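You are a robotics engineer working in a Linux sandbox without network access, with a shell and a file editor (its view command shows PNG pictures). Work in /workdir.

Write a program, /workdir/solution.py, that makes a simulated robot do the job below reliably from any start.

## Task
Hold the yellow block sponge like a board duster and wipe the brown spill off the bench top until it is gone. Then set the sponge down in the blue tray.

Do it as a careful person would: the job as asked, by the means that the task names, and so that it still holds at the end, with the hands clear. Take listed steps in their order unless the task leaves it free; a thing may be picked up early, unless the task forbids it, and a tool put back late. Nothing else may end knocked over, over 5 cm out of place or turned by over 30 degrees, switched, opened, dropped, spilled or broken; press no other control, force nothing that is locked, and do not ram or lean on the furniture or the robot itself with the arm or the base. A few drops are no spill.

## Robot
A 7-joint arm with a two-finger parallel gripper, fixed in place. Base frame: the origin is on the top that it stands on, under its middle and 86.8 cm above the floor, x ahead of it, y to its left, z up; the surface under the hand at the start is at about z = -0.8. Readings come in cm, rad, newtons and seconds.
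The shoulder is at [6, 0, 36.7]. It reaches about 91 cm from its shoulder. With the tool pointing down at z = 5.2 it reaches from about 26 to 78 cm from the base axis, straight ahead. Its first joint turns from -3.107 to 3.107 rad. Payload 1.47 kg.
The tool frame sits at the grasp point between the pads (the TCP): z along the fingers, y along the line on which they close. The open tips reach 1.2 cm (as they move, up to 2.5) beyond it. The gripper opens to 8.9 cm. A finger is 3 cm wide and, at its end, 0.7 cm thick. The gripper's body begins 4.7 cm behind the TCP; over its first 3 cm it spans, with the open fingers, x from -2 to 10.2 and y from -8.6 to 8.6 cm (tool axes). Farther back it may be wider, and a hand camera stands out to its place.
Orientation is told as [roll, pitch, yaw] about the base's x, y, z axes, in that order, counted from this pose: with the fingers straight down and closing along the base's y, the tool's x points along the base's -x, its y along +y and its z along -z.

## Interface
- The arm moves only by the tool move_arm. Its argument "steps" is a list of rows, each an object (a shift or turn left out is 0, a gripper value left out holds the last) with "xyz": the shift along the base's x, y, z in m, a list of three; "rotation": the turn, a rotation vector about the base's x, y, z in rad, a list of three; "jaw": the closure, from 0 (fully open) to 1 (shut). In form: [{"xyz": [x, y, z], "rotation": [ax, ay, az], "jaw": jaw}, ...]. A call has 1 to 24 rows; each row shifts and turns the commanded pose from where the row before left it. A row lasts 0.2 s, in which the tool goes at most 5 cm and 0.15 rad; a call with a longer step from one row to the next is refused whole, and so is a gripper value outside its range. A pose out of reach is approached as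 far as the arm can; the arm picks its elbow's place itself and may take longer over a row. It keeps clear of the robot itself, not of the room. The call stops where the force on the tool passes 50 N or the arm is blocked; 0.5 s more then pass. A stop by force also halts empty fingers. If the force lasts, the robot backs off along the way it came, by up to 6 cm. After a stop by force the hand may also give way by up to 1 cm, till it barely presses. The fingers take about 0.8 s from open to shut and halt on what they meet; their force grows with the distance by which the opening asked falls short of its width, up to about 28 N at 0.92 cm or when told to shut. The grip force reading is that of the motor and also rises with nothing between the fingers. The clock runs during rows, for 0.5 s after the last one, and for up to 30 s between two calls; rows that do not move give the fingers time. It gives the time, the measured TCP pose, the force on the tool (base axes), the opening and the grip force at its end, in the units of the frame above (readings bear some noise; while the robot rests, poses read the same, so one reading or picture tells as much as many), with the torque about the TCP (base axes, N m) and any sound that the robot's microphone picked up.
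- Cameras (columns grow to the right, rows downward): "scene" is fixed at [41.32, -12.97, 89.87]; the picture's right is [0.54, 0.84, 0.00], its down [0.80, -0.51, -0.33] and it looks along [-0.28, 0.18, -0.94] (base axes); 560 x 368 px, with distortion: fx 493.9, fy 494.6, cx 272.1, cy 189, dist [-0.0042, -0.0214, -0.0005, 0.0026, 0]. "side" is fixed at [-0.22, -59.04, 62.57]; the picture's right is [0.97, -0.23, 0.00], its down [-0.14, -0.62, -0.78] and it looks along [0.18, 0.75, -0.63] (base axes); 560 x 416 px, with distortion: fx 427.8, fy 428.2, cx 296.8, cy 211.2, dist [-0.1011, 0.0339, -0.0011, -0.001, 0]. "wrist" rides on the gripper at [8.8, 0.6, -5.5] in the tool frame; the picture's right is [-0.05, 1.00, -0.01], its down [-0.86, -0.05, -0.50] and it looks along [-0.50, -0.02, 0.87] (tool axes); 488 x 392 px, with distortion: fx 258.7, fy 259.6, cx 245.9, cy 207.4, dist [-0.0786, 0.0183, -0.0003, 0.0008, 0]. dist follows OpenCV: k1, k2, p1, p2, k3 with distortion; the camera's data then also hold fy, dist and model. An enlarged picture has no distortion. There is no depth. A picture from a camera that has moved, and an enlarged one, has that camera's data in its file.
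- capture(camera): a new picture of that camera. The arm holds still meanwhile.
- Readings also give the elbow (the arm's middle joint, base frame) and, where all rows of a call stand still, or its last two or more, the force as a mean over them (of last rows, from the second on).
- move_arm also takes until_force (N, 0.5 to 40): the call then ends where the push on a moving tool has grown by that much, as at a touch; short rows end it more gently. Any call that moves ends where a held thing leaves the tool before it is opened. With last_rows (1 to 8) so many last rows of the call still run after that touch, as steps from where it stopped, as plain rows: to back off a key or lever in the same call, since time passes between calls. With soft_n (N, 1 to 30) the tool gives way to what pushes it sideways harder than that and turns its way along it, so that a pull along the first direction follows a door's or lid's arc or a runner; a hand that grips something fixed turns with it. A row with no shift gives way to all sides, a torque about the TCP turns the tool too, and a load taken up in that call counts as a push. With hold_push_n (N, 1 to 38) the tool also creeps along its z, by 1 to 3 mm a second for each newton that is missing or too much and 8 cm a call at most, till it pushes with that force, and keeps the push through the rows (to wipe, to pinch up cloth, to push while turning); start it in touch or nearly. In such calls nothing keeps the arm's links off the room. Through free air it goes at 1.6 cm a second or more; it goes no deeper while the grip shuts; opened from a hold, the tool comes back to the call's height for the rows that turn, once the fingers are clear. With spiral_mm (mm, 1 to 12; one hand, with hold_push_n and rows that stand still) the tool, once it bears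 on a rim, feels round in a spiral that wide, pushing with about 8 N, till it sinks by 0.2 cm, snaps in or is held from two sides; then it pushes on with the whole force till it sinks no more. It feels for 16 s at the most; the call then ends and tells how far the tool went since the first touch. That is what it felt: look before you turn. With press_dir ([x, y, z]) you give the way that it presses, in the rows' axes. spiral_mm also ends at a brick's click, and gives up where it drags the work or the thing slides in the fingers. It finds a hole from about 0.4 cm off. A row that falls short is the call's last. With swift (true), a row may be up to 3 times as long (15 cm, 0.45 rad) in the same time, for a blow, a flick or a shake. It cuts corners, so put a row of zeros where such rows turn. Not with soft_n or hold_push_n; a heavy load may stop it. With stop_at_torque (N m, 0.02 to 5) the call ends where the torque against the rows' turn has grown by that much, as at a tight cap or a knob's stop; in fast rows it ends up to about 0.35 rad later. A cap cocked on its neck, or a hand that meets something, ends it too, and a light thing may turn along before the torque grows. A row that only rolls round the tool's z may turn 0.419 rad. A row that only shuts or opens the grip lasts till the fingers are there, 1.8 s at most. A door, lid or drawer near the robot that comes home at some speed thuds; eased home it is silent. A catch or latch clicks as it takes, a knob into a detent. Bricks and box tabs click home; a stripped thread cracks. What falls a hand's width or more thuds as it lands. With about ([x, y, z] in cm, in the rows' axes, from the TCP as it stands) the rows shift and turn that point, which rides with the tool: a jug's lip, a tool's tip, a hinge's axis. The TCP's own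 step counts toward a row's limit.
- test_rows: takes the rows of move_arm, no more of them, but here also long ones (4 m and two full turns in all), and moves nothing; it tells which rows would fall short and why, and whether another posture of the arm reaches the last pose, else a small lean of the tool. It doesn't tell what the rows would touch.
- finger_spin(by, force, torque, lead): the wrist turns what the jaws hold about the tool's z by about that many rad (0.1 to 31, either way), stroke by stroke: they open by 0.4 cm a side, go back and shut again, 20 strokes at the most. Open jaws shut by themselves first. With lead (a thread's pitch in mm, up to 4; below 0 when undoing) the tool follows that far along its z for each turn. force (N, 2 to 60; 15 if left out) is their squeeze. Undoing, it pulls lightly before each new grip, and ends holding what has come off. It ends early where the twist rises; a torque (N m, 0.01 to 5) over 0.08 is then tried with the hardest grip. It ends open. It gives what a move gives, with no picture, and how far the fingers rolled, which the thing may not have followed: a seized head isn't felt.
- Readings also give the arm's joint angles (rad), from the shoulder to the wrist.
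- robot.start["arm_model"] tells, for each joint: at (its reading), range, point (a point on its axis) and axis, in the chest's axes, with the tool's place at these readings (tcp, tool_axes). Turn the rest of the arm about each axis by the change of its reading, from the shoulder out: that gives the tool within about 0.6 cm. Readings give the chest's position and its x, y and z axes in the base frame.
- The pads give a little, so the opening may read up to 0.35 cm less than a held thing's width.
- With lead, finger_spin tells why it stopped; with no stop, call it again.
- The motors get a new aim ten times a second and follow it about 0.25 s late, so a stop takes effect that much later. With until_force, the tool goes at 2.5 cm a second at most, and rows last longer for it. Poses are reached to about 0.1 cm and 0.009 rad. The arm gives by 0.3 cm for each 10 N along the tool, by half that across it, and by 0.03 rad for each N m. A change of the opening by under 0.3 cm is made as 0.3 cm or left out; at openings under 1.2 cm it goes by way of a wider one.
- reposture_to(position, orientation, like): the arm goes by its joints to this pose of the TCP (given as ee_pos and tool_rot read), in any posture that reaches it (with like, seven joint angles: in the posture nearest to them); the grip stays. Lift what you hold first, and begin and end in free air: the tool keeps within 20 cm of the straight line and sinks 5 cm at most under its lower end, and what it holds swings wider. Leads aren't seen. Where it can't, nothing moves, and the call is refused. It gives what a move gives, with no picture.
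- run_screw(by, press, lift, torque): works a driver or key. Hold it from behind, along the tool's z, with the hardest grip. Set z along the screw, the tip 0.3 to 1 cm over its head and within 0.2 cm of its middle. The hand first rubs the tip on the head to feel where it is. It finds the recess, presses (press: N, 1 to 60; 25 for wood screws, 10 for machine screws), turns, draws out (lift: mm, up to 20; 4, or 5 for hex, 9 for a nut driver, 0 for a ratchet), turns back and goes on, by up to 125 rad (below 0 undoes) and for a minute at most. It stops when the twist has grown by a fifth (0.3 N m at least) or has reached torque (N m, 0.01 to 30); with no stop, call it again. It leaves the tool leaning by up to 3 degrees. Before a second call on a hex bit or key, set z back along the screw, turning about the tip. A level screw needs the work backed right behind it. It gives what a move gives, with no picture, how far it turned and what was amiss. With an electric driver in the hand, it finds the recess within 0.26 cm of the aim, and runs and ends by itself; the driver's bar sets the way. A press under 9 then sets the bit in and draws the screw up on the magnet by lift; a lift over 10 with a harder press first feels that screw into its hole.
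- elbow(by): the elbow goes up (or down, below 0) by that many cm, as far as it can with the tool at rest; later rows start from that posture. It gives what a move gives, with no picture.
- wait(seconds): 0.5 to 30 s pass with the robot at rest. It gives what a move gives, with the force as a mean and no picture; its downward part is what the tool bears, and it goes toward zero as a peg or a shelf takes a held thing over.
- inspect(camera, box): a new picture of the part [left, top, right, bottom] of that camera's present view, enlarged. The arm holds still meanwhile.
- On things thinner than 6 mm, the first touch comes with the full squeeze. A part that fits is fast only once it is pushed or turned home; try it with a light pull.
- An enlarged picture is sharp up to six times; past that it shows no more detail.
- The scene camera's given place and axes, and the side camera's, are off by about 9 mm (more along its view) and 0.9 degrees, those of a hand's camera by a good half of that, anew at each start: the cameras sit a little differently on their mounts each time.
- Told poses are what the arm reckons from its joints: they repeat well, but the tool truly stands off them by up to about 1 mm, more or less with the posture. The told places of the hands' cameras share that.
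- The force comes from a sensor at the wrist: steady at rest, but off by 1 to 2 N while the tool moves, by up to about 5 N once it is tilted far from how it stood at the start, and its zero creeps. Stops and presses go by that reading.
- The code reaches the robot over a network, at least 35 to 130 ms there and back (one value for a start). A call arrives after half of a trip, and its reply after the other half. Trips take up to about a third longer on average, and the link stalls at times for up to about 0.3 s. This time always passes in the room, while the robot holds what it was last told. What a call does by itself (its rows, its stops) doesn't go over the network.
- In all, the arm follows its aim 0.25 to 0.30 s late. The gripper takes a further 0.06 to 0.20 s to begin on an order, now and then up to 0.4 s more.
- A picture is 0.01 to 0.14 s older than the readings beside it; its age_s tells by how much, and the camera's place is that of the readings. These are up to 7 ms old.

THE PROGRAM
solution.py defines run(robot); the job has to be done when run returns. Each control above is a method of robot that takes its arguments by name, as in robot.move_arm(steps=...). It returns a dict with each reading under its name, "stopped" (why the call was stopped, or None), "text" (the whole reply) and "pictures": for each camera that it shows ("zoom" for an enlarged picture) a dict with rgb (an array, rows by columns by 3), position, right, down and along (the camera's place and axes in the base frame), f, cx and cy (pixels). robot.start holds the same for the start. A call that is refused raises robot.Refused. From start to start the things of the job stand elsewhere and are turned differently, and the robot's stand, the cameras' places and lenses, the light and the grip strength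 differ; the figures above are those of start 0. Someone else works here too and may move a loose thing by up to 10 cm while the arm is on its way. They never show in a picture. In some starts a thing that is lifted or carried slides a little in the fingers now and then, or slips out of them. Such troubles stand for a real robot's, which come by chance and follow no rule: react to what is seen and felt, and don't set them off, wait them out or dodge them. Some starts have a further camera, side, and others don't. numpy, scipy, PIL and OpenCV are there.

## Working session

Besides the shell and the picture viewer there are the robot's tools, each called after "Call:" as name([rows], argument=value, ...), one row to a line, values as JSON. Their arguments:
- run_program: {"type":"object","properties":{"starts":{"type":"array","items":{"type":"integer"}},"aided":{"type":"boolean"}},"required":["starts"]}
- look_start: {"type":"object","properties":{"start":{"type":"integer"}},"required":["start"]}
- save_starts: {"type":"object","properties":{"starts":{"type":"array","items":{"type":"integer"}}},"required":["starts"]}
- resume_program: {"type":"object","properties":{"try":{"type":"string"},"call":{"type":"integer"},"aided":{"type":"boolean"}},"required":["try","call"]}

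Start 0 reads:
clock: 0.0
ee_pos: [33.56, 30.04, 29.96]
tool_rot: [0.002, -0.002, 0.002]
force: [0.0, 0.0, 0.0]
torque: [0.0, 0.0, 0.0]
opening: 8.89
gripper_force: 0.1
joint angles: [0.714, -0.175, 0.11, 2.313, 0.023, 1.002, -2.332]
elbow: [5.6, 0.51, 66.5]
chest position: [0.01, 0.0, 36.7]
chest axes: [[1.0, 0.0, 0.0], [0.0, 1.0, 0.0], [0.0, 0.0, 1.0]]
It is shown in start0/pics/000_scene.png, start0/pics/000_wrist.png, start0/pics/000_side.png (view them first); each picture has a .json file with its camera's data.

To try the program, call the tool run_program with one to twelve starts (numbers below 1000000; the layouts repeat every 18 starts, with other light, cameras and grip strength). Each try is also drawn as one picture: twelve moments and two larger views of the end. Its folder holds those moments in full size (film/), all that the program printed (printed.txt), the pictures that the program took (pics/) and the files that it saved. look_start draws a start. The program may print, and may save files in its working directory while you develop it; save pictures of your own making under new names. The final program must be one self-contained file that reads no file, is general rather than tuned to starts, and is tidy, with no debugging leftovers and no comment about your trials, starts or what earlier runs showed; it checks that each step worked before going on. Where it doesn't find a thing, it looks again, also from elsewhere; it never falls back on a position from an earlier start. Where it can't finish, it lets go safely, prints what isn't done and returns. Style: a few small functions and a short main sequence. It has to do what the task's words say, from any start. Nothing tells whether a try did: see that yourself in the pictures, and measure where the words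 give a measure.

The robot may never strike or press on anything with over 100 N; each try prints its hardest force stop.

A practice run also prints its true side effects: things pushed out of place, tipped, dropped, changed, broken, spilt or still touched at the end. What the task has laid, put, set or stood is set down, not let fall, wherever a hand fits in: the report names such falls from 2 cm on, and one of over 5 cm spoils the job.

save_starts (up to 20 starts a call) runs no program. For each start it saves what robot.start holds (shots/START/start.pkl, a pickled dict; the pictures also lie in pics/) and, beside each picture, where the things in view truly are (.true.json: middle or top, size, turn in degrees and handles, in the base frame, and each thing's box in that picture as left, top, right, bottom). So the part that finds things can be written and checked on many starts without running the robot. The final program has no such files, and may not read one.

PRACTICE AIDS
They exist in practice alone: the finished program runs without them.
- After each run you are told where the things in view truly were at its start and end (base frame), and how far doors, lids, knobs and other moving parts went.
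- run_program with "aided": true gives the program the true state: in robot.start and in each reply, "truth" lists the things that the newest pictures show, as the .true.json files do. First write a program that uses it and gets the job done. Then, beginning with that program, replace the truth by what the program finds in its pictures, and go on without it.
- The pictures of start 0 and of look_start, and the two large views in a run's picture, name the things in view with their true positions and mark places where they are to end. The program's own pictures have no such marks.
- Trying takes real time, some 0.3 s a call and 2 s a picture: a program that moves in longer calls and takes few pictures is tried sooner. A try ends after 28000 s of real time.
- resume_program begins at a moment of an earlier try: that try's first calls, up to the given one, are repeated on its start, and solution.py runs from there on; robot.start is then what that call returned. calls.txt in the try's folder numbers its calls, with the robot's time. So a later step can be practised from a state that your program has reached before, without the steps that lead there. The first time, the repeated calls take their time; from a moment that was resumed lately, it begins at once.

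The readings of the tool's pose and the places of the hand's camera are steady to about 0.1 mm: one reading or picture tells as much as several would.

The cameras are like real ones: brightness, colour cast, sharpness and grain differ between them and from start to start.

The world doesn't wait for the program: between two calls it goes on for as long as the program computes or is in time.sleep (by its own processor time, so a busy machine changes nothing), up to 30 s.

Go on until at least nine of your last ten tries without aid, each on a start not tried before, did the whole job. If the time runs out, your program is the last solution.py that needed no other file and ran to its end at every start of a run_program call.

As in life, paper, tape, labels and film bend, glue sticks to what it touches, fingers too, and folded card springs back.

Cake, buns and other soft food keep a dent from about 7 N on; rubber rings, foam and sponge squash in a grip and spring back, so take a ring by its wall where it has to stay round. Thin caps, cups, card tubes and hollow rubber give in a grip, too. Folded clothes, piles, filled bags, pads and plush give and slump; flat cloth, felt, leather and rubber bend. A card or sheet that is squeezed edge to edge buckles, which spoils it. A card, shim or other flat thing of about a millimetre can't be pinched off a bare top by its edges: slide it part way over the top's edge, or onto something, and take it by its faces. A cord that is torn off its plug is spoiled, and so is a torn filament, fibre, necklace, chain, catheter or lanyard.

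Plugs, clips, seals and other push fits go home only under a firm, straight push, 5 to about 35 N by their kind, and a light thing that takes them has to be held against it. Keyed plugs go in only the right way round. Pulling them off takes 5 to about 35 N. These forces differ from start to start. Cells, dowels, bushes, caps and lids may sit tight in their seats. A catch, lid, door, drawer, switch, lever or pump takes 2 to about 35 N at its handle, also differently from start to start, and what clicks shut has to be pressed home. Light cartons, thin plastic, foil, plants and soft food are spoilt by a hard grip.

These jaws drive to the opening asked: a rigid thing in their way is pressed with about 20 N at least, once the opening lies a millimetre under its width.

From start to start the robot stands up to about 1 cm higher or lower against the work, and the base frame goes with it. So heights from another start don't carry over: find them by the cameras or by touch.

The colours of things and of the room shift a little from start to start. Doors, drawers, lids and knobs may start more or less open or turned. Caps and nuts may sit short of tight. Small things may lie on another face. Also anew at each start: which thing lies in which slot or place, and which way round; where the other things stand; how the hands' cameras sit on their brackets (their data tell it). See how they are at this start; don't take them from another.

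```bash
cd /workdir; ls -laR . | head -50; cat start0/pics/*.json; cat solution.py; nproc; python3 -c "import cv2, scipy, numpy; print(cv2.__version__, scipy.__version__, numpy.__version__)"
```

```text
.:
total 16
drwxr-xr-x  4 agent agent 4096 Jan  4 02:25 .
drwxr-xr-x 22 root  root  4096 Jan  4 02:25 ..
drwxr-xr-x  2 agent agent 4096 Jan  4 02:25 pics
drwxr-xr-x  3 agent agent 4096 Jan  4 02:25 start0

./pics:
total 8
drwxr-xr-x 2 agent agent 4096 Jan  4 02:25 .
drwxr-xr-x 4 agent agent 4096 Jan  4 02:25 ..

./start0:
total 12
drwxr-xr-x 3 agent agent 4096 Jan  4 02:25 .
drwxr-xr-x 4 agent agent 4096 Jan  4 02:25 ..
drwxr-xr-x 2 agent agent 4096 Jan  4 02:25 pics

./start0/pics:
total 924
drwxr-xr-x 2 agent agent   4096 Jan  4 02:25 .
drwxr-xr-x 3 agent agent   4096 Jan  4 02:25 ..
-rw-r--r-- 1 agent agent    275 Jan  1  1970 000_scene.json
-rw-r--r-- 1 agent agent 272413 Jan  1  1970 000_scene.png
-rw-r--r-- 1 agent agent    274 Jan  1  1970 000_side.json
-rw-r--r-- 1 agent agent 379965 Jan  1  1970 000_side.png
-rw-r--r-- 1 agent agent    274 Jan  1  1970 000_wrist.json
-rw-r--r-- 1 agent agent 267506 Jan  1  1970 000_wrist.png
{"position": [41.32, -12.97, 89.87], "right": [0.5371, 0.8435, 0.0], "down": [0.7956, -0.5066, -0.3321], "along": [-0.2801, 0.1784, -0.9432], "f": 493.9, "cx": 272.1, "cy": 189.0, "fy": 494.6, "dist": [-0.0042, -0.0214, -0.0005, 0.0026, 0], "model": "radial", "age_s": 0.028}{"position": [-0.22, -59.04, 62.57], "right": [0.9739, -0.227, 0.0], "down": [-0.1434, -0.6153, -0.7751], "along": [0.1759, 0.7549, -0.6318], "f": 427.8, "cx": 296.8, "cy": 211.2, "fy": 428.2, "dist": [-0.1011, 0.0339, -0.0011, -0.001, 0], "model": "radial", "age_s": 0.024}{"position": [24.65, 30.78, 35.49], "right": [0.0481, 0.9988, 0.0065], "down": [0.864, -0.0448, 0.5015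], "along": [0.5012, -0.0185, -0.8652], "f": 258.7, "cx": 245.9, "cy": 207.4, "fy": 259.6, "dist": [-0.0786, 0.0183, -0.0003, 0.0008, 0], "model": "radial", "age_s": 0.046}2
4.12.0 1.16.1 2.3.5cat: solution.py: No such file or directory
```

View /workdir/start0/pics/000_scene.png

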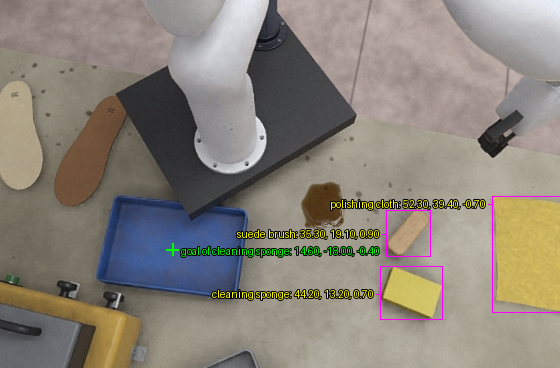

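View /workdir/start0/pics/000_wrist.png

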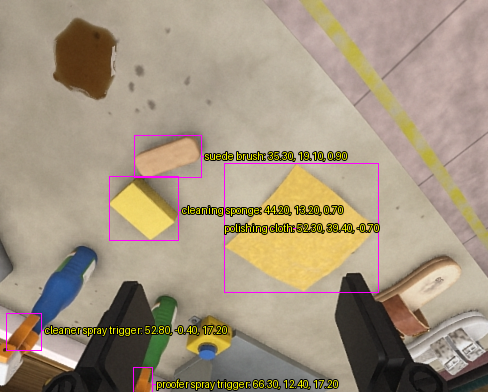

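View /workdir/start0/pics/000_side.png

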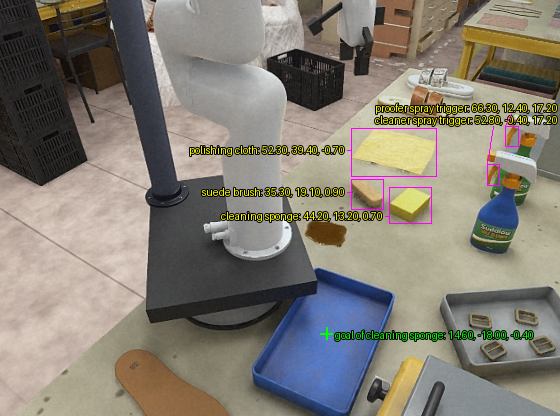

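Call:
save_starts(starts=[0,1,2,3,4,5,6,7,8,9,10,11,12,13,14,15,16,17])

```text
shots/0: start.pkl, pics/000_scene.true.json, pics/000_wrist.true.json, pics/000_side.true.json
shots/1: start.pkl, pics/000_scene.true.json, pics/000_wrist.true.json, pics/000_side.true.json
shots/2: start.pkl, pics/000_scene.true.json, pics/000_wrist.true.json, pics/000_side.true.json
shots/3: start.pkl, pics/000_scene.true.json, pics/000_wrist.true.json, pics/000_side.true.json
shots/4: start.pkl, pics/000_scene.true.json, pics/000_wrist.true.json, pics/000_side.true.json
shots/5: start.pkl, pics/000_scene.true.json, pics/000_wrist.true.json, pics/000_side.true.json
shots/6: start.pkl, pics/000_scene.true.json, pics/000_wrist.true.json, pics/000_side.true.json
shots/7: start.pkl, pics/000_scene.true.json, pics/000_wrist.true.json, pics/000_side.true.json
shots/8: start.pkl, pics/000_scene.true.json, pics/000_wrist.true.json, pics/000_side.true.json
shots/9: start.pkl, pics/000_scene.true.json, pics/000_wrist.true.json, pics/000_side.true.json
shots/10: start.pkl, pics/000_scene.true.json, pics/000_wrist.true.json, pics/000_side.true.json
shots/11: start.pkl, pics/000_scene.true.json, pics/000_wrist.true.json, pics/000_side.true.json
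shots/12: start.pkl, pics/000_scene.true.json, pics/000_wrist.true.json, pics/000_side.true.json
shots/13: start.pkl, pics/000_scene.true.json, pics/000_wrist.true.json, pics/000_side.true.json
shots/14: start.pkl, pics/000_scene.true.json, pics/000_wrist.true.json, pics/000_side.true.json
shots/15: start.pkl, pics/000_scene.true.json, pics/000_wrist.true.json, pics/000_side.true.json
shots/16: start.pkl, pics/000_scene.true.json, pics/000_wrist.true.json, pics/000_side.true.json
shots/17: start.pkl, pics/000_scene.true.json, pics/000_wrist.true.json, pics/000_side.true.json
```

```bash
cd /workdir; ls shots/1/pics; cat shots/1/pics/*.true.json; python3 -c "
import pickle, numpy as np, cv2
d=pickle.load(open('shots/1/start.pkl','rb'))
for k,v in d.items():
    if k!='pictures': print(k,repr(v))
for k,v in d['pictures'].items():
    print(k,{a:(b if a!='rgb' else b.shape) for a,b in v.items()})
for cam in ['scene','wrist','side']:
  for part in range(2):
    ims=[]
    for s in range(part*9,part*9+9):
        d=pickle.load(open(f'shots/{s}/start.pkl','rb'))
        c=np.zeros((420,600,3),np.uint8)
        if cam in d['pictures']:
            im=d['pictures'][cam]['rgb']; print(s,cam,im.shape,d['pictures'][cam]['position'],d['ee_pos'],d['tool_rot'])
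            c[:im.shape[0],:im.shape[1]]=im[:420,:600]
        cv2.putText(c,str(s),(5,25),0,0.9,(255,0,0),2)
        ims.append(c)
    m=np.vstack([np.hstack(ims[i*3:i*3+3]) for i in range(3)])
    cv2.imwrite(f'pics/m_{cam}{part}.png',m[...,::-1])
"
```

```text
000_scene.json
000_scene.png
000_scene.true.json
000_side.json
000_side.png
000_side.true.json
000_wrist.json
000_wrist.png
000_wrist.true.json
{"time_s": 0.0, "things": [{"name": "cleaning sponge", "centre": [19.9, 24.0, 0.9], "corners": [[15.3, 21.4, 1.0], [24.0, 20.8, 1.0], [24.4, 26.5, 1.0], [15.7, 27.2, 1.0]], "top_z": 2.3, "box": [271, 113, 307, 153]}, {"name": "blue strap tray", "top": [60.1, 17.6, -0.2], "size": [23.0, 14.0], "yaw": 118.0}, {"name": "strap tray", "centre": [60.1, 17.6, 1.4], "size": [25.0, 16.0, 4.0], "yaw": 118.0, "tilt": 0, "foot_top_z": [-0.6, 3.4], "box": [328, 211, 414, 325]}, {"name": "suede brush", "centre": [23.1, 3.6, 1.1], "size": [9.5, 3.6, 3.4], "yaw": 66.0, "tilt": 0, "foot_top_z": [-0.6, 2.8], "box": [217, 178, 254, 198]}, {"name": "insole", "centre": [84.0, 15.4, -0.3], "size": [24.8, 9.2, 0.6], "yaw": 133.0, "tilt": 0, "foot_top_z": [-0.6, 0.0], "box": [403, 296, 439, 381]}]}{"time_s": 0.0, "things": [{"name": "cleaning sponge", "centre": [19.9, 24.0, 0.9], "corners": [[15.3, 21.4, 1.0], [24.0, 20.8, 1.0], [24.4, 26.5, 1.0], [15.7, 27.2, 1.0]], "top_z": 2.3, "box": [354, 193, 400, 235]}, {"name": "blue strap tray", "top": [60.1, 17.6, -0.2], "size": [23.0, 14.0], "yaw": 118.0}, {"name": "strap tray", "centre": [60.1, 17.6, 1.4], "size": [25.0, 16.0, 4.0], "yaw": 118.0, "tilt": 0, "foot_top_z": [-0.6, 3.4], "box": [159, 282, 318, 386]}, {"name": "suede brush", "centre": [23.1, 3.6, 1.1], "size": [9.5, 3.6, 3.4], "yaw": 66.0, "tilt": 0, "foot_top_z": [-0.6, 2.8], "box": [275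, 169, 307, 201]}, {"name": "insole", "centre": [84.0, 15.4, -0.3], "size": [24.8, 9.2, 0.6], "yaw": 133.0, "tilt": 0, "foot_top_z": [-0.6, 0.0], "box": [90, 406, 219, 429]}]}{"time_s": 0.0, "things": [{"name": "cleaning sponge", "centre": [19.9, 24.0, 0.9], "corners": [[15.3, 21.4, 1.0], [24.0, 20.8, 1.0], [24.4, 26.5, 1.0], [15.7, 27.2, 1.0]], "top_z": 2.3}, {"name": "blue strap tray", "top": [60.1, 17.6, -0.2], "size": [23.0, 14.0], "yaw": 118.0}, {"name": "strap tray", "centre": [60.1, 17.6, 1.4], "size": [25.0, 16.0, 4.0], "yaw": 118.0, "tilt": 0, "foot_top_z": [-0.6, 3.4], "box": [244, 105, 445, 266]}, {"name": "suede brush", "centre": [23.1, 3.6, 1.1], "size": [9.5, 3.6, 3.4], "yaw": 66.0, "tilt": 0, "foot_top_z": [-0.6, 2.8]}, {"name": "insole", "centre": [84.0, 15.4, -0.3], "size": [24.8, 9.2, 0.6], "yaw": 133.0, "tilt": 0, "foot_top_z": [-0.6, 0.0], "box": [245, 258, 353, 320]}]}stopped None
text 'clock: 0.0\nee_pos: [51.67, 1.77, 25.16]\ntool_rot: [0.0, -0.002, -0.002]\nforce: [0.0, 0.0, 0.0]\ntorque: [0.0, 0.0, 0.0]\nopening: 8.89\ngripper_force: 0.0\njoint angles: [-1.37, 0.574, 1.541, 2.169, -0.672, 1.061, -2.606]\nelbow: [14.31, -14.71, 61.19]\nchest position: [-0.0, -0.0, 36.71]\nchest axes: [[1.0, -0.0005, 0.0], [0.0005, 1.0, 0.0], [0.0, 0.0, 1.0]]'
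clock 0.0
ee_pos [51.67, 1.77, 25.16]
tool_rot [0.0, -0.002, -0.002]
force [0.0, 0.0, 0.0]
torque [0.0, 0.0, 0.0]
opening 8.89
gripper_force 0.0
joint angles [-1.37, 0.574, 1.541, 2.169, -0.672, 1.061, -2.606]
elbow [14.31, -14.71, 61.19]
chest position [-0.0, -0.0, 36.71]
chest axes [[1.0, -0.0005, 0.0], [0.0005, 1.0, 0.0], [0.0, 0.0, 1.0]]
arm_model {'at': [-1.36939, 0.57439, 1.54025, 2.17014, -0.6716, 1.06064, -2.60647], 'range': [[-3.05433, 3.05433], [-2.02458, 2.05949], [-3.05433, 3.05433], [-0.05236, 3.15905], [-3.05433, 3.05433], [-1.65806, 3.10669], [-3.05433, 3.05433]], 'point': [[6.0, 0.0, 0.0], [6.0, 0.0, 0.0], [9.19, -15.6, 24.6], [14.35, -14.68, 24.51], [45.09, -2.09, 13.12], [45.09, -2.09, 13.12], [51.64, 1.79, 3.43]], 'axis': [[0.0, 0.0, 1.0], [0.9798, 0.2001, 0.0], [0.1087, -0.5323, 0.8395], [-0.138, 0.8283, 0.5431], [0.7515, 0.4448, -0.4873], [-0.5095, 0.8605, -0.0003], [0.0012, 0.0004, -1.0]], 'slides': [False, False, False, False, False, False, False], 'tcp': [51.66, 1.79, -11.55], 'tool_axes': [[-1.0, 0.0006, -0.0012], [0.0006, 1.0, 0.0004], [0.0012, 0.0004, -1.0]]}
scene {'position': array([ 43.28,   6.66, 101.55]), 'right': array([0.6185, 0.7858, 0.    ]), 'down': array([ 0.7792, -0.6134, -0.1288]), 'along': array([-0.1012,  0.0797, -0.9917]), 'f': 384.7, 'cx': 289.7, 'cy': 189.2, 'fy': 384.0, 'dist': array([ 0.015 , -0.0084,  0.0026, -0.0004,  0.    ]), 'model': 'radial', 'age_s': 0.052, 'rgb': (368, 560, 3)}
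wrist {'position': array([42.22,  1.5 , 31.44]), 'right': array([-0.0561,  0.9979,  0.0337]), 'down': array([0.8426, 0.0292, 0.5378]), 'along': array([ 0.5357,  0.0586, -0.8424]), 'f': 247.5, 'cx': 238.8, 'cy': 199.5, 'fy': 247.1, 'dist': array([-0.0183, -0.0055,  0.0006,  0.0013,  0.    ]), 'model': 'radial', 'age_s': 0.026, 'rgb': (392, 488, 3)}
side {'position': array([92.35, 45.73, 71.5 ]), 'right': array([-0.5613,  0.8276,  0.    ]), 'down': array([ 0.5644,  0.3827, -0.7314]), 'along': array([-0.6054, -0.4105, -0.6819]), 'f': 458.9, 'cx': 270.7, 'cy': 208.2, 'fy': 458.5, 'dist': array([-0.0982,  0.03  ,  0.0006,  0.0008,  0.    ]), 'model': 'radial', 'age_s': 0.04, 'rgb': (416, 560, 3)}
0 scene (368, 560, 3) [ 41.32 -12.97  89.87] [33.56, 30.04, 29.96] [0.002, -0.002, 0.002]
1 scene (368, 560, 3) [ 43.28   6.66 101.55] [51.67, 1.77, 25.16] [0.0, -0.002, -0.002]
2 scene (368, 560, 3) [30.42 47.45 99.87] [-1.65, 44.06, 29.63] [0.0, 0.0, 0.0]
3 scene (368, 560, 3) [ 49.67  52.93 101.17] [-8.45, 51.38, 30.86] [0.0, 0.0, 0.0]
4 scene (368, 560, 3) [ 63.43  67.79 130.25] [24.15, 37.68, 32.24] [0.0, -0.002, 0.0]
5 scene (368, 560, 3) [ 25.9   60.12 101.61] [33.42, 31.0, 23.01] [0.0, 0.0, 0.004]
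6 scene (368, 560, 3) [17.78 50.68 99.45] [-0.78, 37.5, 21.47] [0.0, 0.0, 0.0]
7 scene (368, 560, 3) [40.57 35.77 97.16] [22.93, 31.64, 22.2] [0.002, 0.0, 0.0]
8 scene (368, 560, 3) [16.01  8.42 99.22] [46.79, 25.83, 25.12] [0.002, -0.002, 0.0]
9 scene (368, 560, 3) [29.23 56.95 98.84] [-4.19, 40.7, 21.76] [-0.002, 0.0, 0.0]
10 scene (368, 560, 3) [31.42 61.82 99.28] [28.25, 24.13, 28.05] [0.0, -0.003, 0.001]
11 scene (368, 560, 3) [-9.65 45.82 94.45] [35.61, 30.68, 21.33] [0.0, 0.0, 0.0]
12 scene (368, 560, 3) [ 5.8  21.92 99.23] [40.96, 19.88, 22.87] [0.0, 0.0, 0.0]
13 scene (368, 560, 3) [ 23.25  32.07 105.81] [57.87, 27.56, 22.62] [0.0, 0.0, -0.002]
14 scene (368, 560, 3) [ 7.16 55.18 98.67] [57.56, 28.15, 22.31] [0.001, 0.002, -0.003]
15 scene (368, 560, 3) [ 18.87  20.33 105.66] [37.57, 18.0, 30.07] [0.0, 0.0, 0.0]
16 scene (368, 560, 3) [8.000e-02 3.059e+01 9.800e+01] [38.76, 34.42, 24.81] [0.0, 0.002, 0.0]
17 scene (368, 560, 3) [43.73 43.4  96.95] [-5.82, 46.01, 30.36] [0.0, 0.0, -0.002]
0 wrist (392, 488, 3) [24.65 30.78 35.49] [33.56, 30.04, 29.96] [0.002, -0.002, 0.002]
1 wrist (392, 488, 3) [42.22  1.5  31.44] [51.67, 1.77, 25.16] [0.0, -0.002, -0.002]
2 wrist (392, 488, 3) [-10.17  43.63  35.61] [-1.65, 44.06, 29.63] [0.0, 0.0, 0.0]
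3 wrist (392, 488, 3) [-17.47  52.09  37.17] [-8.45, 51.38, 30.86] [0.0, 0.0, 0.0]
4 wrist (392, 488, 3) [14.69 38.22 38.28] [24.15, 37.68, 32.24] [0.0, -0.002, 0.0]
5 wrist (392, 488, 3) [24.32 30.61 28.96] [33.42, 31.0, 23.01] [0.0, 0.0, 0.004]
6 wrist (392, 488, 3) [-9.55 37.   27.73] [-0.78, 37.5, 21.47] [0.0, 0.0, 0.0]
7 wrist (392, 488, 3) [14.11 32.34 28.07] [22.93, 31.64, 22.2] [0.002, 0.0, 0.0]
8 wrist (392, 488, 3) [37.37 25.49 31.56] [46.79, 25.83, 25.12] [0.002, -0.002, 0.0]
9 wrist (392, 488, 3) [-13.59  40.95  27.94] [-4.19, 40.7, 21.76] [-0.002, 0.0, 0.0]
10 wrist (392, 488, 3) [19.27 23.9  33.93] [28.25, 24.13, 28.05] [0.0, -0.003, 0.001]
11 wrist (392, 488, 3) [26.36 30.37 27.13] [35.61, 30.68, 21.33] [0.0, 0.0, 0.0]
12 wrist (392, 488, 3) [32.25 19.81 28.83] [40.96, 19.88, 22.87] [0.0, 0.0, 0.0]
13 wrist (392, 488, 3) [49.23 27.92 28.98] [57.87, 27.56, 22.62] [0.0, 0.0, -0.002]
14 wrist (392, 488, 3) [48.86 28.13 28.35] [57.56, 28.15, 22.31] [0.001, 0.002, -0.003]
15 wrist (392, 488, 3) [28.36 18.71 36.4 ] [37.57, 18.0, 30.07] [0.0, 0.0, 0.0]
16 wrist (392, 488, 3) [29.75 34.67 31.17] [38.76, 34.42, 24.81] [0.0, 0.002, 0.0]
17 wrist (392, 488, 3) [-15.34  46.37  36.57] [-5.82, 46.01, 30.36] [0.0, 0.0, -0.002]
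0 side (416, 560, 3) [ -0.22 -59.04  62.57] [33.56, 30.04, 29.96] [0.002, -0.002, 0.002]
1 side (416, 560, 3) [92.35 45.73 71.5 ] [51.67, 1.77, 25.16] [0.0, -0.002, -0.002]
2 side (416, 560, 3) [104.01  41.46  96.93] [-1.65, 44.06, 29.63] [0.0, 0.0, 0.0]
3 side (416, 560, 3) [ 36.26 -23.25  76.86] [-8.45, 51.38, 30.86] [0.0, 0.0, 0.0]
4 side (416, 560, 3) [ 92.26   2.96 113.62] [24.15, 37.68, 32.24] [0.0, -0.002, 0.0]
5 side (416, 560, 3) [-36.37  81.16 114.57] [33.42, 31.0, 23.01] [0.0, 0.0, 0.004]
6 side (416, 560, 3) [88.8  23.85 57.19] [-0.78, 37.5, 21.47] [0.0, 0.0, 0.0]
7 side (416, 560, 3) [101.33  47.67  56.6 ] [22.93, 31.64, 22.2] [0.002, 0.0, 0.0]
8 side (416, 560, 3) [-40.66  51.25  68.51] [46.79, 25.83, 25.12] [0.002, -0.002, 0.0]
9 side (416, 560, 3) [ 41.52 138.15  80.13] [-4.19, 40.7, 21.76] [-0.002, 0.0, 0.0]
10 side (416, 560, 3) [88.18 71.2  68.33] [28.25, 24.13, 28.05] [0.0, -0.003, 0.001]
11 side (416, 560, 3) [67.58 71.73 74.13] [35.61, 30.68, 21.33] [0.0, 0.0, 0.0]
12 side (416, 560, 3) [79.19 86.34 56.53] [40.96, 19.88, 22.87] [0.0, 0.0, 0.0]
13 side (416, 560, 3) [11.53 96.06 68.66] [57.87, 27.56, 22.62] [0.0, 0.0, -0.002]
14 side (416, 560, 3) [83.25 71.98 76.15] [57.56, 28.15, 22.31] [0.001, 0.002, -0.003]
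15 side (416, 560, 3) [101.05 106.75  79.39] [37.57, 18.0, 30.07] [0.0, 0.0, 0.0]
16 side (416, 560, 3) [64.48 -6.28 79.23] [38.76, 34.42, 24.81] [0.0, 0.002, 0.0]
17 side (416, 560, 3) [ 48.91 -17.03  69.65] [-5.82, 46.01, 30.36] [0.0, 0.0, -0.002]
```

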